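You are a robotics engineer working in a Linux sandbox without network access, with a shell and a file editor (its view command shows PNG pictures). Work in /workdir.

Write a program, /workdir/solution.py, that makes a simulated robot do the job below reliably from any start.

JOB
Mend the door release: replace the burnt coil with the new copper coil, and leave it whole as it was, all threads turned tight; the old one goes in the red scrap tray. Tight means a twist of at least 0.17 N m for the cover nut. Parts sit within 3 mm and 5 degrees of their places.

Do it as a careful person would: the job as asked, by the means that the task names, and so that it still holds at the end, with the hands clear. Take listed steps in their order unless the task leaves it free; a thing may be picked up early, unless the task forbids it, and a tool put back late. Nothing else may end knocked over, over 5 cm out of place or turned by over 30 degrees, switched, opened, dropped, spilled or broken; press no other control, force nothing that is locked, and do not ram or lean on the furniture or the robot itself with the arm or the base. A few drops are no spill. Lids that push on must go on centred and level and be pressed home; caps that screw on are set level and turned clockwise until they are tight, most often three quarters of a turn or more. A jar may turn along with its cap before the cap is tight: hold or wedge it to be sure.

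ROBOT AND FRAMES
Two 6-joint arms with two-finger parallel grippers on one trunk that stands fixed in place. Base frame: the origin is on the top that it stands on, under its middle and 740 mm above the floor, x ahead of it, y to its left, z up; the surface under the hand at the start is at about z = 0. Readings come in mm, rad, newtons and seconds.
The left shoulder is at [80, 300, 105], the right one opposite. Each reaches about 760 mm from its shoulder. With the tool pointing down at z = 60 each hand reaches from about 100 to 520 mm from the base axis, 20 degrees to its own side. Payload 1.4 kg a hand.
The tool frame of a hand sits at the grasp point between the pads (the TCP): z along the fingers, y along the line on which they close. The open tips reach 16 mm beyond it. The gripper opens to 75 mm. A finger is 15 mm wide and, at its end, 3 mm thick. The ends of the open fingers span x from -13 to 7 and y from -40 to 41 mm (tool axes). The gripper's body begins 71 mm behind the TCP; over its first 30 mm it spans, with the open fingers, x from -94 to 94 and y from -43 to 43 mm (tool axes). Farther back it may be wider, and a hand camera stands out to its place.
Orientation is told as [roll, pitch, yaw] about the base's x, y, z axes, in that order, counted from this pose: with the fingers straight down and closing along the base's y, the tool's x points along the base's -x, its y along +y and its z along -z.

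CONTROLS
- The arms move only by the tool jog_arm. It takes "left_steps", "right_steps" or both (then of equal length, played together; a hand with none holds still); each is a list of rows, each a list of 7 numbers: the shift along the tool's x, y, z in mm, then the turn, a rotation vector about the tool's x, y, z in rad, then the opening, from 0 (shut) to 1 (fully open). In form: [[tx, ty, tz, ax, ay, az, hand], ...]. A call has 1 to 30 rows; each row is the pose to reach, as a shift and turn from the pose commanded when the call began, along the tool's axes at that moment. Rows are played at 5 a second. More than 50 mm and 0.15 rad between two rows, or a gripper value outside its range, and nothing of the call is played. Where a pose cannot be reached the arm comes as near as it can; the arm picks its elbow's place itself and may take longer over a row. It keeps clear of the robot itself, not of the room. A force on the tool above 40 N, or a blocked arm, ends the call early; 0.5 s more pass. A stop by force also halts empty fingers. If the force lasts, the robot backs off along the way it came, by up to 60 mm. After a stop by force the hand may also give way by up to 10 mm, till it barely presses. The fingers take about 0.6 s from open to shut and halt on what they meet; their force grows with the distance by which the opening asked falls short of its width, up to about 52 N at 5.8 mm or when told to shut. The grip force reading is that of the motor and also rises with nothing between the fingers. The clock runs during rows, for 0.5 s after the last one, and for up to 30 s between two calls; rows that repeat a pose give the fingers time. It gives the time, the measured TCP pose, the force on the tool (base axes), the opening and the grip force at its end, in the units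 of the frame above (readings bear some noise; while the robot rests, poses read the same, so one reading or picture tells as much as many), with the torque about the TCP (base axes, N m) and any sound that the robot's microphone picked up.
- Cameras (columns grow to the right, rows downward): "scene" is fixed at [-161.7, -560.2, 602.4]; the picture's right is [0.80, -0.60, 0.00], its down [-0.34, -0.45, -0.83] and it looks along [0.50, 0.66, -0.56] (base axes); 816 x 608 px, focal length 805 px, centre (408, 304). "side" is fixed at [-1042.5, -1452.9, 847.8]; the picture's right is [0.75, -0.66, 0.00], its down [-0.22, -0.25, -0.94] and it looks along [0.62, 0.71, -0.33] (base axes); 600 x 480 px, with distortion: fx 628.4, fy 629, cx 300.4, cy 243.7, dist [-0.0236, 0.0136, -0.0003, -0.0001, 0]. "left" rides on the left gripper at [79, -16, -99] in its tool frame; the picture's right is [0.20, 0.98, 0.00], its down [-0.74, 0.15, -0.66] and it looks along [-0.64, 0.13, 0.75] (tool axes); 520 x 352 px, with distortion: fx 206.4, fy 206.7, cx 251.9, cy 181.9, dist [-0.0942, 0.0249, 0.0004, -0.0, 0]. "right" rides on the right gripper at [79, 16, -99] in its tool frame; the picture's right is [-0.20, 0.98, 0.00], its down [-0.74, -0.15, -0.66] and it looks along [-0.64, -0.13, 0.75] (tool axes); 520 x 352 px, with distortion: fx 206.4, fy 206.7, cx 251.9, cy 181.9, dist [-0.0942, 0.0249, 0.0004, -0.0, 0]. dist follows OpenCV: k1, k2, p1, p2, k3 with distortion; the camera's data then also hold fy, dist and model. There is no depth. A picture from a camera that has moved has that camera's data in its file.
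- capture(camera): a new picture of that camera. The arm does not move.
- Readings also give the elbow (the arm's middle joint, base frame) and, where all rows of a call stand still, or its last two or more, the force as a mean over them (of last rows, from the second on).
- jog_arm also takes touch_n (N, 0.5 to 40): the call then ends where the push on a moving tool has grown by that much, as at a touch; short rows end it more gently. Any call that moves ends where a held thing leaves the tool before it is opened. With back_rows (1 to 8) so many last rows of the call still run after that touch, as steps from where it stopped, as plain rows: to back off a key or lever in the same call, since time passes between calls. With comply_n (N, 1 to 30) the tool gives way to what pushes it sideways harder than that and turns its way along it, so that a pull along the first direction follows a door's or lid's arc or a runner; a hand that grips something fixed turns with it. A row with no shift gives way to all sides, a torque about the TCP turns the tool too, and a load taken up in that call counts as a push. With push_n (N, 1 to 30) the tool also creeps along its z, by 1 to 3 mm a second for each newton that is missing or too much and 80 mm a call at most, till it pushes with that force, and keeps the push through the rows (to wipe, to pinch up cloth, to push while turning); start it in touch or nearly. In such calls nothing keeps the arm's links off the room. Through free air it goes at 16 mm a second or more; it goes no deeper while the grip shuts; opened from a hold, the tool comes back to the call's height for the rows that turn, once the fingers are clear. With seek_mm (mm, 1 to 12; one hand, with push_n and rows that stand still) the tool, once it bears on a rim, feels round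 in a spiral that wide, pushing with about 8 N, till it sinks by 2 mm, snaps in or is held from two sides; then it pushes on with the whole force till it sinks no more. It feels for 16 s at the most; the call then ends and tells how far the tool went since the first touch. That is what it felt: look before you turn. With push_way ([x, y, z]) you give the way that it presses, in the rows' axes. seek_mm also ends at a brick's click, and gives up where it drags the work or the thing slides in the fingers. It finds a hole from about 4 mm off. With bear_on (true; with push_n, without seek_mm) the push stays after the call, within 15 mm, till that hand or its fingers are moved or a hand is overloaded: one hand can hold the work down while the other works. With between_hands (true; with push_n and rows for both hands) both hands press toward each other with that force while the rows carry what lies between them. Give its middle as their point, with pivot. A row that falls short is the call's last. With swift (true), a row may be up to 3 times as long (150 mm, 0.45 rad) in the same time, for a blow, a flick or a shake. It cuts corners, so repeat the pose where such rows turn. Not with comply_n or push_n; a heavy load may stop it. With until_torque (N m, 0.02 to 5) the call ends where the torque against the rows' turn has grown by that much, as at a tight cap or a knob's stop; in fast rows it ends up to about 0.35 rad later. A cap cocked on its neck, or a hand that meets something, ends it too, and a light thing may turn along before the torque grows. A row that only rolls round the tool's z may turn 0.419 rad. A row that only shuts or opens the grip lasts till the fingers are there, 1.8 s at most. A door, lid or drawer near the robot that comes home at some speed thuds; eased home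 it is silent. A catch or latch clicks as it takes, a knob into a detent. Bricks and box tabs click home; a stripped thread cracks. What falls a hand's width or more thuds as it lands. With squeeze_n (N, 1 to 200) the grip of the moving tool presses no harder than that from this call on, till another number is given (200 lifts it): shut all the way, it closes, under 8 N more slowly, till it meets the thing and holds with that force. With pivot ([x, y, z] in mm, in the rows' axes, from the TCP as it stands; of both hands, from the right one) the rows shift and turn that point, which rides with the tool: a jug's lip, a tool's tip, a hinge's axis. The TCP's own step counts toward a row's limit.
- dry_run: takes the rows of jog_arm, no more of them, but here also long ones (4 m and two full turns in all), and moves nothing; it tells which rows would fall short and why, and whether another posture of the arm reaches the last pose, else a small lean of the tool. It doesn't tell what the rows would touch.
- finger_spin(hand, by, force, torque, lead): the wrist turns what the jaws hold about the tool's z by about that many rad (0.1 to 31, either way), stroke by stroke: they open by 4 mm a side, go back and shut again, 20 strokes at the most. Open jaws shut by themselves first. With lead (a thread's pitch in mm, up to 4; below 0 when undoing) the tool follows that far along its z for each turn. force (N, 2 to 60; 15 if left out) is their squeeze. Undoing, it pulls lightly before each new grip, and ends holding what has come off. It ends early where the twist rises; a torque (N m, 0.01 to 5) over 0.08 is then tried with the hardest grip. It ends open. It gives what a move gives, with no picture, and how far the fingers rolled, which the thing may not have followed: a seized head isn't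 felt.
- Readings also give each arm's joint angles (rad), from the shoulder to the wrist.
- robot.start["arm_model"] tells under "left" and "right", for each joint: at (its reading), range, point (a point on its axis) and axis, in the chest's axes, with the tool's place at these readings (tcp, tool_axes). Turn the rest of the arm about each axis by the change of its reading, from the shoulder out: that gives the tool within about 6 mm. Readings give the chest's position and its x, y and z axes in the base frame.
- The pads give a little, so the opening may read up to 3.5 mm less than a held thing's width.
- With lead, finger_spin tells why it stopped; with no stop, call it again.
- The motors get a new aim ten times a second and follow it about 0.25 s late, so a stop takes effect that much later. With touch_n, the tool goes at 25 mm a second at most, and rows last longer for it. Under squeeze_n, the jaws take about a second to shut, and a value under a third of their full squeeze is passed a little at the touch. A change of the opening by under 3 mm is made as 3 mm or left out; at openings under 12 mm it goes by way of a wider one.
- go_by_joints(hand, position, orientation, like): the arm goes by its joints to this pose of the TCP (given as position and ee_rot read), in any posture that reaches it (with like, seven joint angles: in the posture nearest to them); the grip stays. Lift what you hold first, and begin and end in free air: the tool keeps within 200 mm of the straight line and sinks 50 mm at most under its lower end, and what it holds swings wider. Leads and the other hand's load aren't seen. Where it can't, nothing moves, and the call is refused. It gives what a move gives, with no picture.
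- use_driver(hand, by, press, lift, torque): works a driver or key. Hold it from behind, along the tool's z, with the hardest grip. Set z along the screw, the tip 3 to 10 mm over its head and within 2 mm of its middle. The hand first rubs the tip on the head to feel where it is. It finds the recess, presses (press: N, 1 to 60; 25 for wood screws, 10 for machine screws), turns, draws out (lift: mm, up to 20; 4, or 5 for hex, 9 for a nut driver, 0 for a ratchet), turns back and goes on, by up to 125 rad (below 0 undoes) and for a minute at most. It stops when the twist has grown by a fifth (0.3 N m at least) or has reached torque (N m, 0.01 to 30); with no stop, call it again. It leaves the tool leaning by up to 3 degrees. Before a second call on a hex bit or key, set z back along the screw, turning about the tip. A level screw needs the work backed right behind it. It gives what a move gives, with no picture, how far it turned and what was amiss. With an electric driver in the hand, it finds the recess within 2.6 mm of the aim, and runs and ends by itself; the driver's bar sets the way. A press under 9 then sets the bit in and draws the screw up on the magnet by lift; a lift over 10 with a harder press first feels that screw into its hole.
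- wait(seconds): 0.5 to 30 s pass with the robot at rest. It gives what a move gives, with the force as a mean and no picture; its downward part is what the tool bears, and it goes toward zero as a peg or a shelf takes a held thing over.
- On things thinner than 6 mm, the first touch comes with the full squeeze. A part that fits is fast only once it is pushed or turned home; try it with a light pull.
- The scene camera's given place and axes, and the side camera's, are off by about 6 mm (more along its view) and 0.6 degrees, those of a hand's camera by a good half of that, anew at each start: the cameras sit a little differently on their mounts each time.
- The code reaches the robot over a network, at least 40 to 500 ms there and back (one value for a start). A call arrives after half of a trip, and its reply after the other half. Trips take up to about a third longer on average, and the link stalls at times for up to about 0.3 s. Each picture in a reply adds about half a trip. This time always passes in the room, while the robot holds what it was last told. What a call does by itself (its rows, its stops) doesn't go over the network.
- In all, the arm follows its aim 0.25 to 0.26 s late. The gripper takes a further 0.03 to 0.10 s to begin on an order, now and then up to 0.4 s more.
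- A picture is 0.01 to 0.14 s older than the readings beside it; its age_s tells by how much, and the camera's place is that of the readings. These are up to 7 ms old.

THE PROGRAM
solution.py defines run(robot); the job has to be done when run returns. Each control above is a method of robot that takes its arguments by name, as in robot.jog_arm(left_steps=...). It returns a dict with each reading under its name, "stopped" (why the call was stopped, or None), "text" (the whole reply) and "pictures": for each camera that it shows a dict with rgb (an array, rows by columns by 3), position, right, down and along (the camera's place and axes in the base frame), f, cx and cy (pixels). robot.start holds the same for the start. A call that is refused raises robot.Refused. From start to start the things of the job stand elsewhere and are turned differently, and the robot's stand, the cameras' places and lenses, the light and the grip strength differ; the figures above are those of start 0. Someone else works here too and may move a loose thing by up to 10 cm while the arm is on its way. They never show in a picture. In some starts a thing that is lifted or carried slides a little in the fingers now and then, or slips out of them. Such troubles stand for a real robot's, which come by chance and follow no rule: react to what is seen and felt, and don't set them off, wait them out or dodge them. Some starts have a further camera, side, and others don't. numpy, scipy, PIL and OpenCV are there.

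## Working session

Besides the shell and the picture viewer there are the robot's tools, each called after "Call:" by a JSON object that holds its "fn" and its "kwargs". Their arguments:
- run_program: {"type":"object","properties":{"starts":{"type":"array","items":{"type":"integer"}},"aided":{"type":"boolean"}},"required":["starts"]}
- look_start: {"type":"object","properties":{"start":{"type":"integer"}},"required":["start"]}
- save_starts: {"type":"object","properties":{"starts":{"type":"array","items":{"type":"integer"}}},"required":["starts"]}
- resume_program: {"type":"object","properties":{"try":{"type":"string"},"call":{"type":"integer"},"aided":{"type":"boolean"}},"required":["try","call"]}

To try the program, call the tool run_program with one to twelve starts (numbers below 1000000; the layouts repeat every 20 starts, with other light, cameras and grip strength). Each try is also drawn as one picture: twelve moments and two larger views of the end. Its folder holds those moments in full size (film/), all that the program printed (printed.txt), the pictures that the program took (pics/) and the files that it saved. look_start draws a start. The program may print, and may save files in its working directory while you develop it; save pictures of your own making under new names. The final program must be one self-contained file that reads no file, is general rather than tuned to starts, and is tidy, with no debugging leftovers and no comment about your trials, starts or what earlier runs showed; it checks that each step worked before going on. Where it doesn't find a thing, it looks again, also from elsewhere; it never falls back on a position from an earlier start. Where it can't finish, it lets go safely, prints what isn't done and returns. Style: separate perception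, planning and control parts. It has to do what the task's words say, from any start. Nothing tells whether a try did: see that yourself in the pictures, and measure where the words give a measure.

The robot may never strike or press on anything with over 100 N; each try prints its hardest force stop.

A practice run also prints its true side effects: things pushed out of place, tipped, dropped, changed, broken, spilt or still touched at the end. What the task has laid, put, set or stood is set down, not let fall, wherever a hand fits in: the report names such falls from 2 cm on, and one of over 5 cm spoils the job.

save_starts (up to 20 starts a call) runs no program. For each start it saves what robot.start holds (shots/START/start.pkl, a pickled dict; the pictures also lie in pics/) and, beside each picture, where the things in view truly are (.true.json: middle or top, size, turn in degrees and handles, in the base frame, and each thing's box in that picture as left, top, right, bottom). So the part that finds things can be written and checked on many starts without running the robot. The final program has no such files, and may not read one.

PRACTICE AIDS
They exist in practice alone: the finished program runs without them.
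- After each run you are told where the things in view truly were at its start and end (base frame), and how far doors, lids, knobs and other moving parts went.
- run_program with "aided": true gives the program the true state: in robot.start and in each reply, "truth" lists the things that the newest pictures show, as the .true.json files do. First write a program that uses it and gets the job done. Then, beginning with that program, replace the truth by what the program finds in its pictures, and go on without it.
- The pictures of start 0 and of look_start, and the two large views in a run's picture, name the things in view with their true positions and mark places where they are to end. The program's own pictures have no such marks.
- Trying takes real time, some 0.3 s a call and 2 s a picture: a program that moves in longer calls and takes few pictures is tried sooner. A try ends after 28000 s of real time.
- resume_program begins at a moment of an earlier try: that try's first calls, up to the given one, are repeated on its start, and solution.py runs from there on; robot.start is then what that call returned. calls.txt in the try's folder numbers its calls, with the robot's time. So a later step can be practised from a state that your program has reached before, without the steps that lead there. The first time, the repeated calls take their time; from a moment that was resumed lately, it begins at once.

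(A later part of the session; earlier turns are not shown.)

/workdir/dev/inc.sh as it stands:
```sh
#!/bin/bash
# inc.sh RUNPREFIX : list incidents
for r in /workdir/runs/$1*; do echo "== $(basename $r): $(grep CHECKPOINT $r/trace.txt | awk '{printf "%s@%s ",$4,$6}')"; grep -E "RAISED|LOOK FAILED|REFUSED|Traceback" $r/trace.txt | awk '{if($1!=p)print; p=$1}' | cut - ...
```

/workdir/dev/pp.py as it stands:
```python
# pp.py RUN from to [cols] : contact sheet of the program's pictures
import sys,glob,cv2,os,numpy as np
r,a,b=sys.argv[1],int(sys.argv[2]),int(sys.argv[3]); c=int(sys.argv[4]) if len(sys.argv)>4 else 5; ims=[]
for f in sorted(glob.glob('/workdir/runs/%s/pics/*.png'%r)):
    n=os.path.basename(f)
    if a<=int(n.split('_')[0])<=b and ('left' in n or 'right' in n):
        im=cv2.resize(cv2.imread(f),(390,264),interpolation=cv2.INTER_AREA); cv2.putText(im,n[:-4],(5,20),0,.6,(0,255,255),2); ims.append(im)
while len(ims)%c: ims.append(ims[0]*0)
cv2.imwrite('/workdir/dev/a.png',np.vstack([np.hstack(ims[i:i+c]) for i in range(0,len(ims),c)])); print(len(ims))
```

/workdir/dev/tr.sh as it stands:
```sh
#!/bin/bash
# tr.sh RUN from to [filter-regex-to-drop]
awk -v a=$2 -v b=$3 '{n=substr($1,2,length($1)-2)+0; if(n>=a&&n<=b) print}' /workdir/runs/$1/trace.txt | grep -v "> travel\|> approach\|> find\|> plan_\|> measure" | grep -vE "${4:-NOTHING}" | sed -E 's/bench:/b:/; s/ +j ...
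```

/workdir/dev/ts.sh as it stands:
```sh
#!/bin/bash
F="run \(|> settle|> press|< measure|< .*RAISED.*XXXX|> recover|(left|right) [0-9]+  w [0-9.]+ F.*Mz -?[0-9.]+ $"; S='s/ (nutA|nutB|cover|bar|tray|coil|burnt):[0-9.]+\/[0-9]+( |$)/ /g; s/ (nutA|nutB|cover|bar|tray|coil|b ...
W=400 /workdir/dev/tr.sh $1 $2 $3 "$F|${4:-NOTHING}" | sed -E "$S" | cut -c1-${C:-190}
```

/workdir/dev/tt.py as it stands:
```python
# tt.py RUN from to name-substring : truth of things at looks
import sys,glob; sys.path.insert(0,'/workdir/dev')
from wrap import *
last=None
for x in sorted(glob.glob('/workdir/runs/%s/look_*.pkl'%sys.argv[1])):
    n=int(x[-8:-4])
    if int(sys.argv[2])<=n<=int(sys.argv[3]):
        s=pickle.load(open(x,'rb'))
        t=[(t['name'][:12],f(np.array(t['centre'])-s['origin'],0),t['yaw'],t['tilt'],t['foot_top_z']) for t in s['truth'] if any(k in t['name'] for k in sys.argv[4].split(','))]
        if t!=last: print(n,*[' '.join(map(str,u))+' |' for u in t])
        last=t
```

View /workdir/runs/029_start139/film.png

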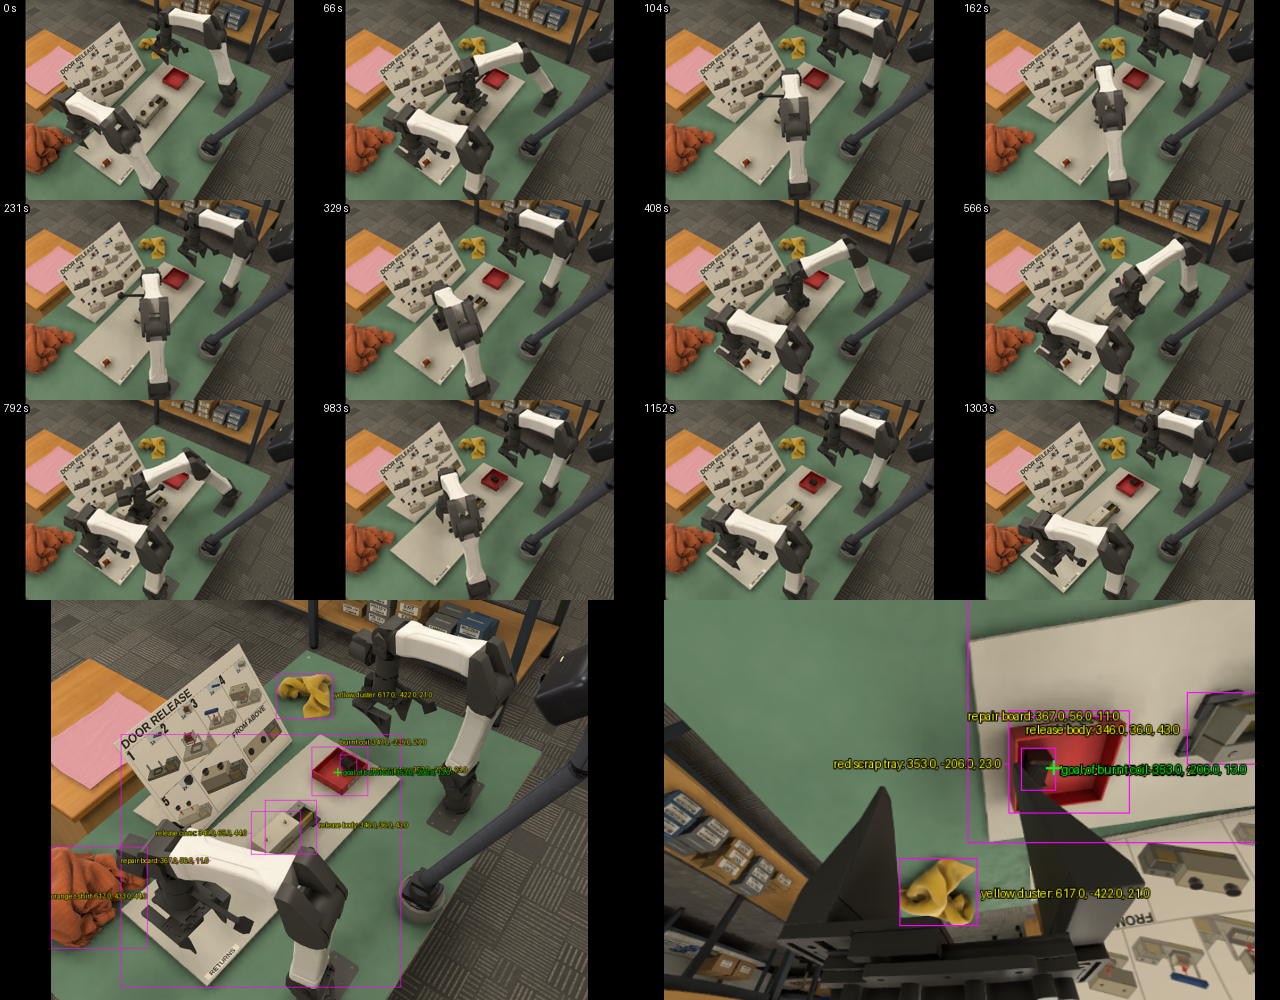

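```bash
cd /workdir; export OMP_NUM_THREADS=1; python3 dev/tt.py 029_start139 380 492 'board,nut,tray,burnt,release body' | cut -c1-330 | head -30; C=200 dev/ts.sh 029_start139 383 416 | head -50
```

```text
381 cover nut (7 108 9) 3.0 6 [-1.0, 18.0] | cover nut (-76 -21 19) 96.0 0 [11.0, 27.0] | burnt coil (19 -269 27) 180.0 0 [13.0, 41.0] | repair board (23 -4 11) -91.0 0 [0.0, 22.0] | release body (2 -24 43) -91.0 0 [10.0, 76.0] | red scrap tr (20 -269 23) -91.0 0 [8.0, 37.0] |
384 cover nut (9 108 9) -3.0 5 [0.0, 18.0] | cover nut (-75 -21 19) 96.0 0 [11.0, 27.0] | burnt coil (19 -270 27) 180.0 0 [13.0, 41.0] | release body (3 -25 43) -91.0 0 [10.0, 76.0] | repair board (24 -4 11) -91.0 0 [0.0, 22.0] | red scrap tr (20 -270 23) -91.0 0 [8.0, 37.0] |
386 cover nut (13 110 9) -10.0 5 [-1.0, 18.0] | cover nut (-72 -18 19) 96.0 0 [11.0, 27.0] | burnt coil (20 -267 27) 179.0 0 [13.0, 41.0] | repair board (27 -2 11) -91.0 0 [0.0, 22.0] | release body (6 -22 43) -91.0 0 [10.0, 75.0] | red scrap tr (21 -267 23) -91.0 0 [8.0, 37.0] |
389 cover nut (8 110 9) -16.0 6 [-1.0, 18.0] | cover nut (-76 -19 19) 96.0 0 [11.0, 27.0] | burnt coil (19 -267 27) 180.0 0 [13.0, 41.0] | repair board (23 -2 11) -91.0 0 [0.0, 22.0] | red scrap tr (20 -267 23) -91.0 0 [8.0, 37.0] | release body (3 -22 43) -91.0 0 [10.0, 76.0] |
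391 cover nut (12 112 9) -29.0 5 [-1.0, 18.0] | cover nut (-73 -16 19) 96.0 0 [11.0, 27.0] | burnt coil (19 -265 27) 179.0 0 [13.0, 41.0] | repair board (26 0 11) -91.0 0 [0.0, 22.0] | release body (5 -20 43) -91.0 0 [10.0, 76.0] | red scrap tr (21 -265 23) -91.0 0 [8.0, 37.0] |
393 cover nut (15 111 9) -37.0 5 [-1.0, 18.0] | cover nut (-70 -17 19) 95.0 0 [11.0, 27.0] | burnt coil (20 -266 27) 179.0 0 [13.0, 41.0] | repair board (29 -1 11) -92.0 0 [0.0, 22.0] | release body (8 -21 43) -92.0 0 [10.0, 75.0] | red scrap tr (21 -266 23) -92.0 0 [8.0, 37.0] |
395 cover nut (17 113 9) -47.0 5 [0.0, 18.0] | cover nut (-69 -14 19) 95.0 0 [11.0, 27.0] | burnt coil (20 -264 27) 179.0 0 [13.0, 41.0] | release body (9 -19 43) -92.0 0 [10.0, 75.0] | repair board (30 1 11) -92.0 0 [0.0, 22.0] | red scrap tr (21 -264 23) -92.0 0 [8.0, 37.0] |
397 cover nut (12 113 9) -63.0 6 [0.0, 18.0] | cover nut (-73 -15 19) 96.0 0 [11.0, 27.0] | burnt coil (19 -264 27) 179.0 0 [13.0, 41.0] | repair board (26 1 11) -91.0 0 [0.0, 22.0] | release body (5 -19 43) -91.0 0 [10.0, 76.0] | red scrap tr (20 -264 23) -91.0 0 [8.0, 37.0] |
399 cover nut (17 114 9) -71.0 5 [-1.0, 18.0] | cover nut (-69 -13 19) 95.0 0 [11.0, 27.0] | burnt coil (20 -263 27) 178.0 0 [13.0, 41.0] | repair board (30 2 11) -92.0 0 [0.0, 22.0] | release body (9 -17 43) -92.0 0 [10.0, 76.0] | red scrap tr (21 -263 23) -92.0 0 [8.0, 37.0] |
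401 cover nut (13 114 9) -80.0 6 [-1.0, 18.0] | cover nut (-72 -13 19) 96.0 0 [11.0, 27.0] | burnt coil (18 -263 27) 179.0 0 [13.0, 41.0] | red scrap tr (20 -263 23) -91.0 0 [8.0, 37.0] | repair board (27 3 11) -91.0 0 [0.0, 22.0] | release body (6 -17 43) -91.0 0 [10.0, 76.0] |
403 cover nut (13 114 9) -90.0 6 [-1.0, 18.0] | cover nut (-72 -13 19) 96.0 0 [11.0, 27.0] | burnt coil (18 -262 27) 179.0 0 [13.0, 41.0] | repair board (26 3 11) -91.0 0 [0.0, 22.0] | release body (6 -17 43) -91.0 0 [10.0, 76.0] | red scrap tr (20 -262 23) -91.0 0 [8.0, 37.0] |
405 cover nut (19 116 9) -98.0 5 [-1.0, 18.0] | cover nut (-68 -11 19) 95.0 0 [11.0, 27.0] | burnt coil (19 -262 27) 178.0 0 [13.0, 41.0] | repair board (31 4 11) -92.0 0 [0.0, 22.0] | release body (10 -16 43) -92.0 0 [10.0, 75.0] | red scrap tr (21 -261 23) -92.0 0 [8.0, 37.0] |
407 cover nut (15 117 9) -108.0 5 [-1.0, 18.0] | cover nut (-71 -10 19) 95.0 0 [11.0, 27.0] | burnt coil (18 -260 27) 179.0 0 [13.0, 41.0] | repair board (28 5 11) -92.0 0 [0.0, 22.0] | release body (7 -15 43) -92.0 0 [10.0, 76.0] | red scrap tr (20 -260 23) -92.0 0 [8.0, 37.0] |
409 cover nut (13 116 9) -118.0 5 [0.0, 18.0] | cover nut (-72 -11 19) 96.0 0 [11.0, 27.0] | burnt coil (18 -261 27) 179.0 0 [13.0, 41.0] | repair board (27 5 11) -91.0 0 [0.0, 22.0] | release body (6 -15 43) -92.0 0 [10.0, 76.0] | red scrap tr (20 -260 23) -92.0 0 [8.0, 37.0] |
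413 cover nut (11 119 9) -136.0 6 [-1.0, 18.0] | cover nut (-74 -9 19) 96.0 0 [11.0, 27.0] | repair board (25 7 11) -91.0 0 [0.0, 22.0] | release body (5 -13 43) -91.0 0 [10.0, 76.0] | red scrap tr (19 -258 23) -91.0 0 [8.0, 37.0] |
417 cover nut (14 122 9) -153.0 5 [-1.0, 18.0] | cover nut (-72 -5 19) 96.0 0 [11.0, 27.0] | repair board (27 11 11) -92.0 0 [0.0, 22.0] | red scrap tr (20 -255 23) -92.0 0 [8.0, 37.0] | release body (7 -9 43) -92.0 0 [10.0, 76.0] |
419 cover nut (14 122 9) -166.0 5 [-1.0, 18.0] | cover nut (-72 -6 19) 96.0 0 [11.0, 27.0] | burnt coil (17 -256 27) 179.0 0 [13.0, 41.0] | repair board (28 10 11) -92.0 0 [0.0, 22.0] | release body (7 -10 43) -92.0 0 [10.0, 75.0] | red scrap tr (20 -255 23) -92.0 0 [8.0, 37.0] |
421 cover nut (9 123 9) -172.0 6 [-1.0, 18.0] | cover nut (-75 -5 19) 96.0 0 [11.0, 27.0] | repair board (24 12 11) -91.0 0 [0.0, 22.0] | release body (4 -8 43) -91.0 0 [10.0, 76.0] | red scrap tr (19 -253 23) -91.0 0 [8.0, 37.0] |
423 cover nut (9 123 9) 178.0 5 [-1.0, 18.0] | cover nut (-75 -5 19) 96.0 0 [11.0, 27.0] | burnt coil (16 -254 27) 179.0 0 [13.0, 41.0] | release body (3 -9 43) -91.0 0 [10.0, 76.0] | repair board (24 12 11) -91.0 0 [0.0, 22.0] | red scrap tr (19 -254 23) -91.0 0 [8.0, 37.0] |
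425 cover nut (9 126 9) 161.0 5 [-1.0, 18.0] | cover nut (-75 -2 19) 96.0 0 [11.0, 27.0] | burnt coil (15 -251 27) 179.0 0 [13.0, 41.0] | repair board (24 15 11) -91.0 0 [0.0, 22.0] | release body (3 -6 43) -91.0 0 [10.0, 76.0] | red scrap tr (18 -251 23) -91.0 0 [8.0, 37.0] |
427 cover nut (11 126 9) 153.0 5 [-1.0, 18.0] | cover nut (-73 -2 19) 96.0 0 [11.0, 27.0] | repair board (26 14 11) -91.0 0 [0.0, 22.0] | release body (5 -6 43) -92.0 0 [10.0, 75.0] | red scrap tr (19 -251 23) -91.0 0 [8.0, 37.0] |
429 cover nut (10 129 9) 143.0 5 [-1.0, 18.0] | cover nut (-74 1 19) 96.0 0 [11.0, 27.0] | red scrap tr (19 -249 23) -91.0 0 [8.0, 37.0] | repair board (25 17 11) -91.0 0 [0.0, 22.0] | release body (4 -3 43) -91.0 0 [10.0, 75.0] |
431 cover nut (8 130 9) 133.0 5 [-1.0, 18.0] | cover nut (-75 1 19) 96.0 0 [11.0, 27.0] | burnt coil (15 -248 27) 179.0 0 [13.0, 41.0] | repair board (24 18 11) -91.0 0 [0.0, 22.0] | release body (3 -2 43) -91.0 0 [10.0, 76.0] | red scrap tr (18 -248 23) -91.0 0 [8.0, 37.0] |
433 cover nut (9 128 9) 126.0 5 [-1.0, 18.0] | cover nut (-75 0 19) 96.0 0 [11.0, 27.0] | repair board (24 16 11) -91.0 0 [0.0, 22.0] | release body (3 -4 43) -91.0 0 [10.0, 75.0] | red scrap tr (18 -249 23) -91.0 0 [8.0, 37.0] |
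435 cover nut (11 131 9) 116.0 5 [0.0, 18.0] | cover nut (-73 3 19) 96.0 0 [11.0, 27.0] | release body (5 -1 43) -92.0 0 [10.0, 75.0] | repair board (26 19 11) -92.0 0 [0.0, 22.0] | red scrap tr (18 -246 23) -92.0 0 [8.0, 37.0] |
437 cover nut (8 131 9) 104.0 5 [0.0, 18.0] | cover nut (-76 3 19) 96.0 0 [11.0, 27.0] | red scrap tr (18 -246 23) -91.0 0 [8.0, 37.0] | repair board (23 19 11) -91.0 0 [0.0, 22.0] | release body (2 -1 43) -91.0 0 [10.0, 76.0] |
439 cover nut (9 133 9) 94.0 5 [0.0, 18.0] | cover nut (-75 5 19) 96.0 0 [11.0, 27.0] | burnt coil (14 -245 27) 179.0 0 [13.0, 41.0] | repair board (24 21 11) -91.0 0 [0.0, 22.0] | release body (3 1 43) -91.0 0 [10.0, 76.0] | red scrap tr (18 -244 23) -91.0 0 [8.0, 37.0] |
441 cover nut (7 136 9) 87.0 5 [-1.0, 18.0] | cover nut (-76 7 19) 96.0 0 [11.0, 27.0] | repair board (23 24 11) -91.0 0 [0.0, 22.0] | release body (2 4 43) -91.0 0 [10.0, 76.0] | red scrap tr (17 -241 23) -91.0 0 [8.0, 37.0] |
444 cover nut (11 136 9) 71.0 5 [-1.0, 18.0] | cover nut (-74 8 19) 96.0 0 [11.0, 27.0] | burnt coil (14 -242 27) 179.0 0 [13.0, 41.0] | red scrap tr (18 -241 23) -92.0 0 [8.0, 37.0] | release body (4 4 43) -92.0 0 [10.0, 76.0] | repair board (25 24 11) -92.0 0 [0.0, 22.0] |
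448 cover nut (10 139 9) 58.0 5 [0.0, 18.0] | cover nut (-75 11 19) 96.0 0 [11.0, 27.0] | burnt coil (13 -239 27) 179.0 0 [13.0, 41.0] | repair board (24 27 11) -91.0 0 [0.0, 22.0] | release body (3 6 43) -92.0 0 [10.0, 76.0] | red scrap tr (17 -239 23) -92.0 0 [8.0, 37.0] |
[383] left 10  w 74.9 F [-1.2, 1.2, -3.9] Mz 0.01 
[384] look (-0.8 0.1 91.4)(0.4 -0.7 -90.2)  b:0.75/155 nutB:0.89/33err(-4.2 -7.7 -2.9) cover:0.86/70err(-4.0 -5.0 -3.0)
[384] CHECKPOINT step 12 call 384
[384] STEP 12 screw a cover nut on tight
[384] < plan_turning <left -2.77 1.28>
[384] > start_nut  left nutA -2.77
[384] < plan_pick <0.17 left (0.0 0.0 19.5)(0.0 0.0 0.0) 44.70>
[384] > pick  nutA left (0.0 0.0 19.5)(0.0 0.0 0.0) 44.70
[385] left 18  w 44.6 F [7.8, -5.4, 2.1] Mz -0.07 
[386] look (-9.1 101.9 94.0)(-0.3 0.5 -0.4)  b:0.79/214 nutA:0.23/34err(-13.2 -6.0 7.0)tilt5 nutB:0.78/16err(-6.9 -10.8 -2.9) cover:0.89/91err(-7.0 -8.1 -3.0)
[386] > spot  left  nutA  150.00
[386] > locate_upright  nutA 
[386] < locate_upright ev18 q0.48 (-4.0 101.9 8.0)up(0.00 0.00 1.00)
[386] < pick RAISED the cover nut is not where it was
[386] < start_nut RAISED the cover nut is not where it was
[386] RECOVER step 12 call 386
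[387] left 6  w 44.6 F [-3.7, 1.5, -1.2] Mz -0.01 
[388] left 8  w 74.6 F [-8.8, 3.1, -6.0] Mz 0.08 
[389] look (4.8 103.3 134.3)(-0.3 -0.8 -0.9)  b:0.82/291 cover:0.94/81err(-3.0 -8.2 -3.0)
[389] > seek_fallen  left  nutA 
[389] > locate  nutA   
[389] < locate ev21 q0.61 (1.8 93.9 14.3)up(-0.00 0.80 0.60)
[390] left 14  w 74.6 F [8.7, -5.0, 1.6] Mz 0.1 
[391] look (2.8 101.9 83.1)(-0.3 0.2 -58.0)  b:0.78/120 nutA:0.35/32err(-11.3 -11.9 10.1)tilt5 nutB:0.86/36err(-6.4 -12.7 -2.9) cover:0.58/19err(-6.0 -10.2 -3.0)
[392] left 22  w 74.6 F [7.7, -6.1, 2.2] Mz -0.06 
[393] look (-2.9 95.9 70.0)(-0.0 0.1 54.8)  b:0.38/97 nutA:0.48/24err(-10.6 -13.3 10.1)tilt5 cover:0.55/44err(-9.0 -9.1 -3.0)
[393] > locate  nutA   
[393] < locate ev39 q0.34 (3.8 94.0 14.3)up(-0.43 0.67 0.60)
[394] left 15  w 74.6 F [-9.1, 8.4, -5.4] Mz 0.06 
[395] look (-27.3 -1.9 136.2)(-0.9 -0.6 2.7)  b:0.83/210 nutB:0.92/33err(-10.0 -14.1 -2.9) cover:0.85/66err(-10.0 -11.1 -3.0) burnt:0.38/53err(0.1 -12.2 -1.4) tray:0.74/116err(-0.9 -12.4 -1.8)
[395] > seek_fallen  left  nutA 
[395] > locate  nutA   
[395] < locate ev15 q0.60 (4.7 93.3 14.2)up(-0.09 0.79 0.60)
[396] left 16  w 74.6 F [7.2, -6.5, 2.0] Mz 0.08 
[397] look (-0.6 97.0 83.4)(0.2 0.2 -55.8)  b:0.84/124 nutA:0.40/30err(-12.0 -15.4 10.0)tilt6 nutB:0.89/37err(-5.9 -13.2 -2.9) cover:0.73/20err(-6.0 -11.1 -3.0)
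[398] left 22  w 74.6 F [6.6, -4.6, 1.9] Mz -0.09 
[399] look (-6.5 100.5 69.2)(1.1 0.3 60.4)  b:0.45/85 nutA:0.49/27err(-14.8 -10.1 10.0)tilt5 cover:0.32/42err(-10.0 -12.1 -3.0)
[399] > locate  nutA   
[399] < locate ev51 q0.43 (-5.7 101.1 14.3)up(-0.54 0.59 0.60)
[400] left 17  w 74.6 F [7.4, -2.3, 4.3] Mz 0.07 
[401] look (-27.3 219.1 138.7)(-0.2 -1.7 -0.3)  b:0.62/170 cover:0.82/57err(-7.0 -12.1 -3.0)
[401] > seek_fallen  left  nutA 
[401] > locate  nutA   
[401] < locate ev19 q0.58 (-5.5 100.2 14.2)up(-0.34 0.72 0.60)
[402] left 14  w 74.6 F [-7.6, 5.7, -3.1] Mz 0.09 
[403] look (5.0 104.0 73.5)(0.7 -0.7 -56.7)  b:0.82/129 nutA:0.57/33err(-12.3 -9.8 10.1)tilt6 nutB:0.84/38err(-6.9 -15.4 -2.9) cover:0.74/15err(-6.9 -13.1 -3.0)
[404] left 21  w 74.6 F [7.4, -4.5, 2.3] Mz -0.07 
[405] look (-12.0 98.9 69.3)(-0.2 0.1 57.1)  b:0.81/98 nutA:0.08/24err(-18.3 -11.8 10.1)tilt5 cover:0.87/42err(-10.9 -14.2 -3.0)
[405] > locate  nutA   
[405] < locate ev39 q0.34 (3.1 102.1 24.0)up(0.00 -0.00 -1.00)
```

```bash
cd /workdir; export OMP_NUM_THREADS=1; python3 dev/tt.py 029_start139 85 381 'board,nut' | grep -v "cover nut (0 -32 7" | cut -c1-200 | awk '{print}' | head -24; grep -n "INJECT" runs/029_start139/trace.txt
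```

```text
88 cover nut (1 32 76) -166.0 0 [68.0, 84.0] | cover nut (1 -32 70) -90.0 0 [62.0, 78.0] | repair board (20 -10 8) -90.0 0 [0.0, 16.0] |
203 cover nut (1 101 16) 65.0 0 [8.0, 24.0] | cover nut (-46 -35 16) 97.0 0 [8.0, 24.0] | repair board (20 -10 8) -90.0 0 [0.0, 16.0] |
218 cover nut (1 101 16) 65.0 0 [8.0, 24.0] | cover nut (-46 -33 84) 97.0 1 [76.0, 92.0] | repair board (20 -10 8) -90.0 0 [0.0, 16.0] |
220 cover nut (1 101 16) 65.0 0 [8.0, 24.0] | cover nut (-78 -26 33) 98.0 1 [24.0, 41.0] | repair board (20 -10 8) -90.0 0 [0.0, 16.0] |
223 cover nut (1 101 16) 65.0 0 [8.0, 24.0] | cover nut (-79 -28 16) 97.0 1 [8.0, 24.0] | repair board (20 -10 8) -90.0 0 [0.0, 16.0] |
226 cover nut (1 101 16) 65.0 0 [8.0, 24.0] | cover nut (-78 -28 16) 97.0 0 [8.0, 24.0] | repair board (20 -10 8) -90.0 0 [0.0, 16.0] |
333 cover nut (3 102 9) 64.0 0 [1.0, 17.0] | cover nut (-78 -28 16) 97.0 0 [8.0, 24.0] | repair board (20 -10 8) -90.0 0 [0.0, 16.0] |
343 cover nut (3 102 8) 64.0 0 [0.0, 16.0] | cover nut (-78 -28 16) 97.0 0 [8.0, 25.0] | repair board (20 -10 9) -90.0 0 [0.0, 17.0] |
351 cover nut (1 101 9) 64.0 5 [-1.0, 18.0] | cover nut (-80 -29 17) 97.0 0 [9.0, 25.0] | repair board (18 -10 9) -90.0 0 [0.0, 18.0] |
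353 cover nut (3 102 9) 60.0 5 [-1.0, 18.0] | cover nut (-78 -28 17) 97.0 0 [9.0, 25.0] | repair board (20 -10 9) -90.0 0 [0.0, 18.0] |
356 cover nut (0 101 9) 54.0 5 [-1.0, 18.0] | cover nut (-80 -29 18) 97.0 0 [9.0, 26.0] | repair board (18 -10 10) -90.0 0 [0.0, 19.0] |
358 cover nut (1 102 9) 49.0 5 [-1.0, 18.0] | cover nut (-80 -28 18) 97.0 0 [10.0, 26.0] | repair board (18 -9 10) -90.0 0 [0.0, 20.0] |
360 cover nut (2 103 9) 45.0 5 [-1.0, 18.0] | cover nut (-80 -27 18) 97.0 0 [10.0, 26.0] | repair board (19 -8 10) -90.0 0 [0.0, 20.0] |
363 cover nut (6 104 9) 38.0 5 [-1.0, 18.0] | cover nut (-76 -26 18) 96.0 0 [10.0, 26.0] | repair board (22 -8 11) -90.0 0 [0.0, 21.0] |
365 cover nut (8 105 9) 33.0 5 [-1.0, 18.0] | cover nut (-75 -25 19) 96.0 0 [11.0, 27.0] | repair board (23 -7 11) -91.0 0 [0.0, 22.0] |
367 cover nut (5 104 9) 29.0 5 [-1.0, 18.0] | cover nut (-77 -25 19) 97.0 0 [11.0, 27.0] | repair board (21 -8 11) -90.0 0 [0.0, 22.0] |
369 cover nut (3 105 9) 26.0 5 [-1.0, 18.0] | cover nut (-79 -25 19) 97.0 0 [11.0, 27.0] | repair board (20 -7 11) -90.0 0 [0.0, 22.0] |
371 cover nut (4 106 9) 22.0 6 [-1.0, 18.0] | cover nut (-78 -24 19) 97.0 0 [11.0, 27.0] | repair board (20 -6 11) -90.0 0 [0.0, 22.0] |
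373 cover nut (8 108 9) 18.0 5 [-1.0, 18.0] | cover nut (-75 -22 19) 96.0 0 [11.0, 27.0] | repair board (23 -4 11) -91.0 0 [0.0, 22.0] |
375 cover nut (10 107 9) 14.0 5 [0.0, 18.0] | cover nut (-74 -22 19) 96.0 0 [11.0, 27.0] | repair board (25 -5 11) -91.0 0 [0.0, 22.0] |
377 cover nut (9 107 9) 10.0 5 [-1.0, 18.0] | cover nut (-75 -23 19) 96.0 0 [11.0, 27.0] | repair board (24 -6 11) -91.0 0 [0.0, 22.0] |
379 cover nut (7 107 9) 7.0 5 [-1.0, 18.0] | cover nut (-76 -22 19) 96.0 0 [11.0, 27.0] | repair board (22 -5 11) -91.0 0 [0.0, 22.0] |
381 cover nut (7 108 9) 3.0 6 [-1.0, 18.0] | cover nut (-76 -21 19) 96.0 0 [11.0, 27.0] | repair board (23 -4 11) -91.0 0 [0.0, 22.0] |
203:[92] INJECT drop cover nut at (1.9 102.2 46.0)(0.0 0.0 73.6)
427:[197] INJECT drop cover nut at (-64.0 -28.8 76.0)(-0.0 0.1 160.6)
613:[268] INJECT drop burnt coil at (-0.5 -0.2 56.0)(-0.0 -0.0 -90.0)
```

```bash
cd /workdir; export OMP_NUM_THREADS=1; python3 dev/tt.py 029_start139 312 336 'nut,copper' | cut -c1-220; cat dev/tr.sh; sed -n '/^\[314\]/,/^\[334\]/p' runs/029_start139/trace.txt | grep -v "track " | cut -c1-230
```

```text
314 copper coil (-8 302 22) -102.0 0 [8.0, 36.0] | cover nut (1 101 16) 65.0 0 [8.0, 24.0] | cover nut (-78 -28 16) 97.0 0 [8.0, 24.0] |
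322 copper coil (-7 302 36) -102.0 0 [22.0, 50.0] | cover nut (1 101 16) 65.0 0 [8.0, 24.0] | cover nut (-78 -28 16) 97.0 0 [8.0, 24.0] |
325 copper coil (1 2 97) 90.0 1 [83.0, 112.0] | cover nut (1 101 16) 65.0 0 [8.0, 24.0] | cover nut (-78 -28 16) 97.0 0 [8.0, 24.0] |
327 copper coil (-2 -1 45) 90.0 1 [31.0, 59.0] | cover nut (1 101 16) 65.0 0 [8.0, 24.0] | cover nut (-78 -28 16) 97.0 0 [8.0, 24.0] |
329 copper coil (0 0 45) 90.0 1 [31.0, 59.0] | cover nut (1 101 16) 65.0 0 [8.0, 24.0] | cover nut (-78 -28 16) 97.0 0 [8.0, 24.0] |
331 copper coil (0 0 34) 90.0 1 [20.0, 48.0] | cover nut (1 101 16) 65.0 0 [8.0, 24.0] | cover nut (-78 -28 16) 97.0 0 [8.0, 24.0] |
333 copper coil (0 0 34) 90.0 1 [20.0, 48.0] | cover nut (3 102 9) 64.0 0 [1.0, 17.0] | cover nut (-78 -28 16) 97.0 0 [8.0, 24.0] |
336 copper coil (0 0 34) 90.0 0 [20.0, 48.0] | cover nut (3 102 9) 64.0 0 [1.0, 17.0] | cover nut (-78 -28 16) 97.0 0 [8.0, 24.0] |
#!/bin/bash
# tr.sh RUN from to [filter-regex-to-drop]
awk -v a=$2 -v b=$3 '{n=substr($1,2,length($1)-2)+0; if(n>=a&&n<=b) print}' /workdir/runs/$1/trace.txt | grep -v "> travel\|> approach\|> find\|> plan_\|> measure" | grep -vE "${4:-NOTHING}" | sed -E 's/bench:/b:/; s/ +jog_arm//; s/ +track (left|right)//; s/; the commanded pose is now the measured one//; s/ t [0-9.]+ w/ w/; s/ [0-9.]+s$//' | cut -c1-${W:-210}
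[314] look (21.0 -276.8 68.3)(0.8 -0.3 0.6) jump (1.1 -0.1 -0.9) bench:0.77/94 cover:0.68/6err(0.0 -1.7 0.1) burnt:0.89/125 tray:0.72/158 0.5s
[314] CHECKPOINT step 9 call 314
[314] STEP 9 fit the new coil
[314] > find  coil
[314] > plan_pick   coil 
[314] < plan_pick <0.60 left (0.0 0.0 28.0)(0.0 0.0 0.0) 46.91>
[314] > pick  coil left (0.0 0.0 28.0)(0.0 0.0 0.0) 46.91
[314] > rest  right
[314] > travel  right (-68.3 -338.6 149.1)(-0.1 -0.0 0.0) 75.00
[315]     jog_arm right 12  t 836.1 w 74.6 F [5.7, 1.7, 3.4] Mz -0.1 
[315] > travel  left (-8.0 303.4 36.0)(0.0 0.0 76.4) 46.91
[316]     jog_arm left 17  t 840.2 w 46.8 F [0.7, -0.3, 3.5] Mz -0.08 
[317] look (-6.8 303.4 38.4)(-0.3 0.0 75.7) jump (3.0 0.2 3.5) bench:0.93/37 coil:0.81/77 0.4s
[317] > settle  left coil   2.00
[317] > approach left (-8.1 302.7 36.0)(0.0 0.0 77.8) 
[318]     jog_arm left 9  t 842.9 w 46.8 F [1.0, -1.3, 3.8] Mz 0.07 
[319] look (-7.4 302.9 35.7)(-0.0 0.0 77.9) jump (-0.1 0.0 0.1) bench:0.93/37 coil:0.80/106 0.2s
[320]     jog_arm left 4 {'squeeze_n': 28} t 845.5 w 25.7 F [-0.9, -0.7, 0.1] Mz 0.01 
[320] > travel  left (-7.7 302.9 35.9)(0.0 -0.1 77.8)
[321]     jog_arm left 7  t 847.5 w 25.7 F [0.1, -0.6, -5.3] Mz 0.0 
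[322] look (-7.1 302.6 49.9)(-0.1 -0.1 77.9) jump (0.7 0.0 -0.8) bench:0.93/41 coil:0.70/57HELD(-0.1 -0.1 -27.8)(0.2 -0.5 0.3)at(-7.0 302.5 22.1)(0.1 -0.5 78.2)err(0.0 0.4 -0.3) 0.3s
[322] > insert  left coil (0.0 0.0 20.0)(0.0 0.0 -90.0)
[322] > travel  left (0.2 -0.3 58.8)(-0.2 0.5 -90.3)
[323]     jog_arm left 24  t 853.4 w 25.7 F [-7.6, 7.9, -5.6] Mz 0.08 
[324]     jog_arm left 6  t 855.2 w 25.7 F [-8.5, 11.3, -6.8] Mz 0.08 
[325] look (1.4 1.4 111.1)(-0.2 0.6 -90.4) jump (1.4 1.7 -2.4) bench:0.83/289 nutA:0.75/9 nutB:0.89/32 cover:0.97/107 bar:0.95/81 coil:0.79/56HELD(-0.2 -0.1 -27.7)(0.2 -0.6 0.4)at(1.2 1.9 83.4)(-0.1 -0.0 -90.0)err(0.2 -0.1 -0.0)ti
[325] > settle  left coil   0.90
[325] > approach left (0.2 -0.5 58.7)(-0.2 0.6 -90.4) 
[326]     jog_arm left 11  t 858.5 w 25.7 F [-1.0, -2.6, 3.1] Mz 0.07 
[327] look (-2.2 -1.8 58.4)(-0.1 0.6 -90.7) jump (-1.7 0.2 0.3) bench:0.68/209 nutB:0.88/35 cover:0.93/86 bar:0.95/80 coil:0.82/73HELD(-0.3 -0.1 -27.5)(0.3 -0.6 0.5)at(-2.3 -1.2 30.9)(0.2 -0.0 -90.2)err(-0.4 -0.2 -0.5)tilt1 0.5s
[327] > approach left (0.2 -0.6 58.5)(-0.3 0.6 -90.5) 
[328]     jog_arm left 9  t 861.2 w 25.7 F [-0.8, -1.1, 3.5] Mz 0.1 
[329] look (0.2 -0.9 58.6)(-0.1 0.4 -90.6) jump (-0.0 -0.0 0.0) bench:0.69/203 nutB:0.90/35 cover:0.92/87 bar:0.95/81 coil:0.83/69HELD(-0.4 -0.1 -27.4)(0.3 -0.7 0.6)at(0.1 -0.4 31.2)(0.2 -0.3 -90.1)err(0.0 -0.3 -0.2)tilt1 0.8s
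[329] > press left 10.68
[330]     jog_arm left 6  t 863.5 w 25.7 F [-1.9, 0.1, 2.5] Mz 0.09 
[331] look (0.1 -0.9 47.8)(-0.3 0.5 -90.6) jump (-0.2 -0.2 0.1) bench:0.70/188 nutB:0.90/37 cover:0.91/85 bar:0.95/82 coil:0.82/60HELD(-0.5 -0.1 -27.2)(0.4 -0.6 0.6)at(-0.2 -0.1 20.5)(0.1 -0.2 -90.0)err(-0.2 -0.1 0.1)tilt1 0.4s
[331] > press left 5.55
[332]     jog_arm left 4  t 865.2 w 25.7 F [2.2, -4.7, 8.7] Mz 0.06 
[333] look (0.1 -0.9 47.7)(-0.4 0.5 -90.6) jump (0.2 0.0 0.2) bench:0.69/188 nutB:0.90/37 cover:0.90/85 bar:0.95/82 coil:0.82/59HELD(-0.6 -0.1 -27.1)(0.4 -0.6 0.7)at(-0.1 -0.0 20.7)(0.0 -0.1 -89.9)err(-0.1 -0.0 0.2)tilt1 0.5s
[334]     jog_arm left 4  t 867.2 w 46.8 F [-1.9, 2.0, -0.6] Mz 0.03 
```

```bash
cd /workdir; python3 dev/pp.py 029_start139 322 345
```

```text
10
```

View /workdir/dev/a.png

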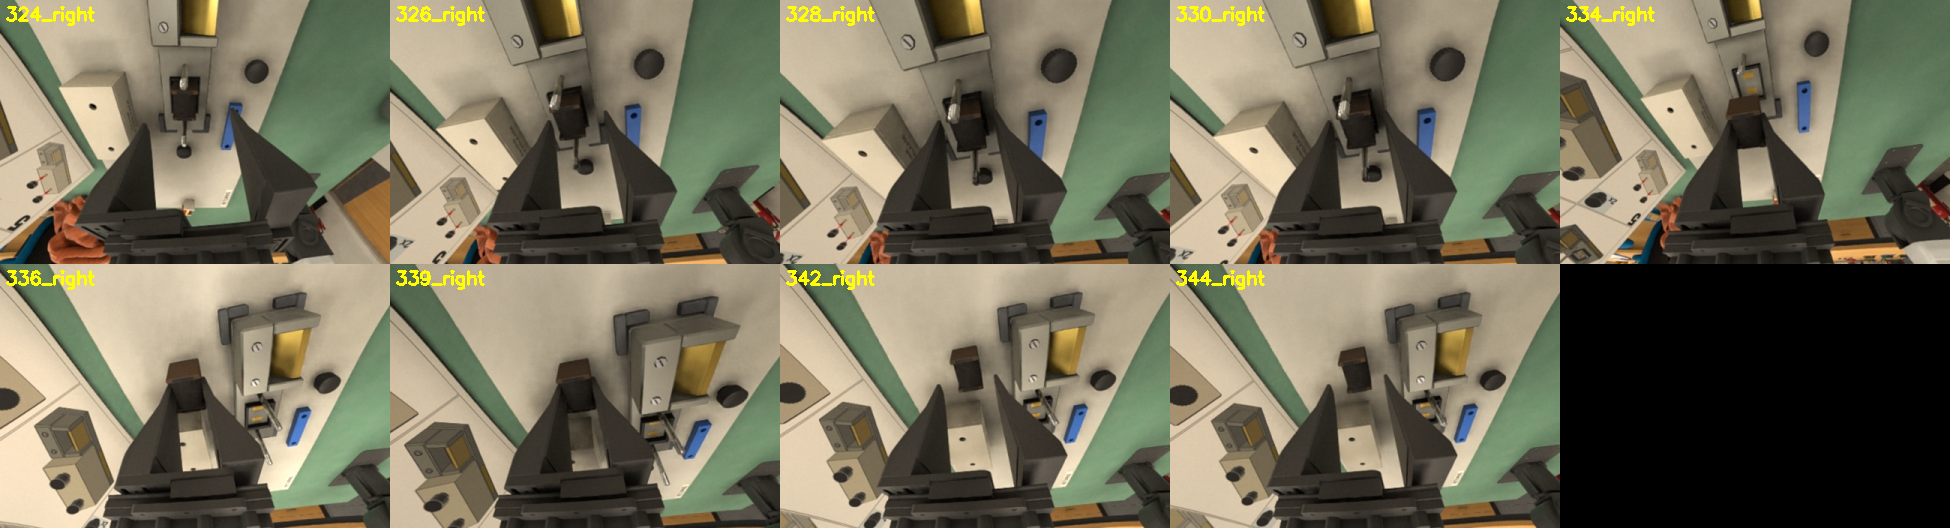

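```bash
cd /workdir; export OMP_NUM_THREADS=1; dev/inc.sh 029_start131; sed -n '/^\[296\]/,$p' runs/029_start131/trace.txt | grep -v "track \|> plan_\|> locate\|> find" | cut -c1-420 | head -90
```

```text
== 029_start131: 0@0 1@7 2@14 3@14 4@14 5@99 6@182 7@215 8@230 9@253 
[91] < travel RAISED the cover nut slipped out of the left hand
[191] < travel RAISED stopped in row 11 (left hand): the force on the tool passed its limit at 40 N (the readi
[192] < travel RAISED the cover slipped out of the left hand
[264] < travel RAISED the new coil slipped out of the left hand
[279] < pick RAISED the new coil had to be drawn clear
[314] < travel RAISED the left arm fell short of a pose
[317] < travel RAISED the left arm fell short of a pose
[320] < travel RAISED the left arm fell short of a pose
[323] < travel RAISED the left arm fell short of a pose
[326] < travel RAISED the left arm fell short of a pose
[328] REFUSED go_by_joints it found no way there; nothing moved
[331] < travel RAISED the left arm fell short of a pose
[296] look (43.9 129.1 30.7)(0.1 -35.5 -25.6) jump (0.2 -0.1 0.2) bench:0.63/215 nutA:0.85/44 nutB:0.83/19 cover:0.80/12 coil:0.58/73 0.1s
[297]     jog_arm left 4 {'squeeze_n': 28} t 983.6 w 35.8 F [-0.5, 1.0, 1.5] Mz 0.0 
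[297] > travel  left (43.5 128.3 30.8)(0.2 -35.4 -25.6)
[298]     jog_arm left 11  t 986.6 w 35.8 F [2.0, 0.8, -6.1] Mz -0.02 
[299] look (39.1 130.7 83.2)(0.1 -34.3 -25.6) jump (-0.2 0.8 0.2) bench:0.67/312 nutA:0.92/38 nutB:0.82/25 cover:0.90/42 coil:0.60/63HELD(9.3 -0.0 -1.4)(-145.3 -0.1 90.0)at(46.7 127.0 87.3)(-177.4 -27.4 46.9)err(-0.3 0.1 -0.3)tilt179 tray:0.69/13err(0.7 -1.6 -0.8) 0.4s
[299] > park  coil 
[299] < plan_parking (1.7 238.9 29.3)(-109.7 -0.0 64.4)
[299] > travel  left (-4.4 241.8 35.8)(-0.0 35.5 -25.6)
[300]     jog_arm left 17  t 994.1 w 35.8 F [-0.8, -1.3, 0.3] Mz 0.14 
[301] look (-0.3 237.2 53.3)(1.4 29.7 -25.8) jump (3.2 -2.6 -3.0) bench:0.93/38 coil:0.84/71HELD(9.9 0.0 -1.6)(-145.8 0.1 90.1)at(6.8 233.9 47.0)(-116.1 -3.0 61.7)err(-0.1 0.4 -1.0)tilt115 0.1s
[302]     jog_arm left 4  t 996.4 w 35.8 F [-3.5, -0.7, 1.2] Mz 0.09 
[302] > put_down  left coil (1.7 238.9 29.3)(-109.7 -0.0 64.4)
[302] > press left 13.00
[303]     jog_arm left 7  t 998.7 w 35.8 F [1.3, -2.1, 4.1] Mz 0.01 
[304] look (-10.3 242.4 35.7)(0.1 35.7 -25.8) jump (-0.2 0.1 0.3) bench:0.93/41 coil:0.87/71HELD(10.1 0.0 -1.8)(-146.0 0.0 90.0)at(-3.8 239.3 28.3)(-110.3 -0.2 64.1)err(-0.3 -0.1 -1.4)tilt109 0.1s
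[305]     jog_arm left 4  t 1001.2 w 56.7 F [-0.2, -0.6, 0.2] Mz 0.01 
[305] > travel  left (-10.3 241.8 35.8)(-0.0 35.7 -26.0)
[306]     jog_arm left 9  t 1003.9 w 56.7 F [7.6, -1.9, -0.9] Mz 0.11 
[306] > travel  left (-15.3 244.9 135.0)(0.0 0.0 0.0) 75.00
[307]     jog_arm left 12  t 1007.1 w 74.8 F [5.8, -0.7, 3.0] Mz -0.08 
[308] look (-18.9 245.5 137.3)(0.1 0.0 -0.0) jump (-2.5 1.1 0.8) bench:0.76/220 nutA:0.86/32 nutB:0.84/33 cover:0.92/48 bar:0.77/9 0.1s
[308] > seek_fallen  left  coil 
[308] < locate ev49 q0.76 (-9.9 242.5 8.0)up(0.00 0.00 1.00)
[308] > travel  left (-9.9 242.5 71.6)(0.0 0.0 -57.3) 75.00
[309]     jog_arm left 14  t 1020.2 w 74.8 F [6.8, 0.4, 2.9] Mz 0.08 
[310] look (-11.0 241.8 72.7)(0.3 -0.2 -56.9) jump (-0.2 1.0 0.3) bench:0.94/47 coil:0.61/82 0.5s
[310] > travel  left (-9.9 242.5 71.6)(0.0 0.0 57.3) 75.00
[311]     jog_arm left 21  t 1026.1 w 74.8 F [6.2, -0.2, -0.1] Mz -0.08 
[312] look (-10.0 242.5 72.1)(0.0 -0.3 56.8) jump (0.7 -1.9 0.3) bench:0.91/37 cover:0.86/23 coil:0.81/68err(-1.5 -0.4 0.6)tilt90 0.1s
[312] < locate ev193 q0.74 (1.4 237.1 21.0)up(0.00 1.00 0.00)
[312] < plan_pick <8.95 left (0.0 -10.6 21.1)(0.0 54.5 -90.0) 57.30>
[312] < plan_pick <8.95 left (0.0 -10.6 21.1)(0.0 54.5 -90.0) 57.30>
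[312] > pick  coil left (0.0 -10.6 21.1)(0.0 54.5 -90.0) 57.30
[312] > travel  left (-17.6 246.2 31.5)(0.0 -35.5 -25.6) 57.30
[313]     jog_arm left 19  t 1035.0 w 56.3 F [4.5, -2.8, 2.7] Mz 0.11 ["left hand out of reach, approached as far as the arm can: row 15 (row 15: the arm would meet the robot's body; short by 12.0 mm and 0.157 rad)"]
[314]     go_by_joints left 0 {'hand': 'left', 'position': [265.9, 306.8, 59.3], 'orientation': [-0.019, -0.424, -0.031], 'like': [-0.061, -0.473, 0.0, 2.457, 0.737, 1.515, -0.084]} t 1036.1 w 56.3 F [0.5, 0.3, 0.3] Mz -0.01 
[314] < travel RAISED the left arm fell short of a pose
[314] < pick RAISED the left arm fell short of a pose
[314] > recover 
[314] RECOVER step 9 call 314
[314] > travel  left (-19.8 246.8 63.4)(0.6 -26.8 -4.7)
[315]     jog_arm left 6  t 1038.2 w 56.3 F [0.5, 0.5, -4.4] Mz -0.03 
[315] < plan_pick <8.95 left (0.0 -10.6 21.1)(0.0 54.5 -90.0) 57.30>
[315] < plan_pick <8.95 left (0.0 -10.6 21.1)(0.0 54.5 -90.0) 57.30>
[315] > pick  coil left (0.0 -10.6 21.1)(0.0 54.5 -90.0) 57.30
[315] > travel  left (-17.6 246.2 31.5)(0.0 -35.5 -25.6) 57.30
[316]     jog_arm left 9  t 1039.9 w 56.3 F [0.0, -0.8, -0.7] Mz -0.01 ["left hand out of reach, approached as far as the arm can: row 4 (row 4: the arm would meet the robot's body; short by 2.0 mm and 0.14 rad)"]
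[317]     go_by_joints left 0 {'hand': 'left', 'position': [263.8, 306.8, 62.5], 'orientation': [-0.016, -0.424, -0.037], 'like': [-0.059, -0.487, 0.0, 2.452, 0.756, 1.515, -0.089]} t 1041.0 w 56.3 F [-1.1, 0.2, 0.1] Mz 0.03 
[317] < travel RAISED the left arm fell short of a pose
[317] < pick RAISED the left arm fell short of a pose
[317] > recover 
[317] RECOVER step 9 call 317
[317] > travel  left (-21.9 246.6 66.6)(0.7 -26.8 -4.7)
[318]     jog_arm left 6  t 1043.0 w 56.3 F [0.3, -0.2, -0.8] Mz 0.01 
[318] < plan_pick <8.95 left (0.0 -10.6 21.1)(0.0 54.5 -90.0) 57.30>
[318] < plan_pick <8.95 left (0.0 -10.6 21.1)(0.0 54.5 -90.0) 57.30>
[318] > pick  coil left (0.0 -10.6 21.1)(0.0 54.5 -90.0) 57.30
[318] > travel  left (-17.6 246.2 31.5)(0.0 -35.5 -25.6) 57.30
[319]     jog_arm left 9  t 1044.7 w 56.3 F [0.2, -1.2, -1.1] Mz 0.04 ["left hand out of reach, approached as far as the arm can: row 4 (row 4: the arm would meet the robot's body; short by 2.0 mm and 0.122 rad)"]
[320]     go_by_joints left 0 {'hand': 'left', 'position': [263.8, 306.8, 62.5], 'orientation': [-0.015, -0.424, -0.038], 'like': [-0.059, -0.487, 0.0, 2.452, 0.756, 1.515, -0.089]} t 1045.8 w 56.3 F [0.9, 0.5, 0.1] Mz 0.04 
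[320] < travel RAISED the left arm fell short of a pose
[320] < pick RAISED the left arm fell short of a pose
[320] > recover 
[320] RECOVER step 9 call 320
[320] > travel  left (-21.8 246.8 66.6)(0.7 -26.9 -4.7)
[321]     jog_arm left 6  t 1047.9 w 56.3 F [0.6, 0.7, 0.0] Mz 0.0 
[321] < plan_pick <8.95 left (0.0 -10.6 21.1)(0.0 54.5 -90.0) 57.30>
[321] < plan_pick <8.95 left (0.0 -10.6 21.1)(0.0 54.5 -90.0) 57.30>
[321] > pick  coil left (0.0 -10.6 21.1)(0.0 54.5 -90.0) 57.30
[321] > travel  left (-17.6 246.2 31.5)(0.0 -35.5 -25.6) 57.30
[322]     jog_arm left 9  t 1049.6 w 56.3 F [-0.8, -0.6, -0.1] Mz 0.04 ["left hand out of reach, approached as far as the arm can: row 4 (row 4: the arm would meet the robot's body; short by 2.0 mm and 0.122 rad)"]
[323]     go_by_joints left 0 {'hand': 'left', 'position': [263.8, 306.9, 62.6], 'orientation': [-0.015, -0.426, -0.038], 'like': [-0.059, -0.487, 0.0, 2.452, 0.756, 1.515, -0.089]} t 1050.7 w 56.3 F [-0.1, 0.6, -0.3] Mz -0.01 
[323] < travel RAISED the left arm fell short of a pose
[323] < pick RAISED the left arm fell short of a pose
[323] > recover 
[323] RECOVER step 9 call 323
[323] > travel  left (-21.8 246.8 66.7)(0.7 -26.9 -4.7)
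[324]     jog_arm left 6  t 1052.8 w 56.3 F [0.6, -0.5, -0.3] Mz 0.01 
[324] < plan_pick <8.95 left (0.0 -10.6 21.1)(0.0 54.5 -90.0) 57.30>
[324] < plan_pick <8.95 left (0.0 -10.6 21.1)(0.0 54.5 -90.0) 57.30>
[324] > pick  coil left (0.0 -10.6 21.1)(0.0 54.5 -90.0) 57.30
[324] > travel  left (-17.6 246.2 31.5)(0.0 -35.5 -25.6) 57.30
[325]     jog_arm left 9  t 1054.5 w 56.3 F [-0.7, -0.2, 0.9] Mz 0.01 ["left hand out of reach, approached as far as the arm can: row 4 (row 4: the arm would meet the robot's body; short by 4.0 mm and 0.122 rad)"]
[326]     go_by_joints left 0 {'hand': 'left', 'position': [263.9, 306.8, 62.5], 'orientation': [-0.015, -0.426, -0.038], 'like': [-0.059, -0.487, 0.0, 2.452, 0.756, 1.515, -0.089]} t 1055.5 w 56.3 F [0.2, -0.6, -0.2] Mz -0.03 
[326] < travel RAISED the left arm fell short of a pose
[326] < pick RAISED the left arm fell short of a pose
[326] > recover 
[326] RECOVER step 9 call 326
[326] > travel  left (-21.8 246.8 66.6)(0.7 -26.9 -4.7)
[327]     jog_arm left 6  t 1057.5 w 56.3 F [0.8, 0.3, -0.4] Mz 0.0 
```

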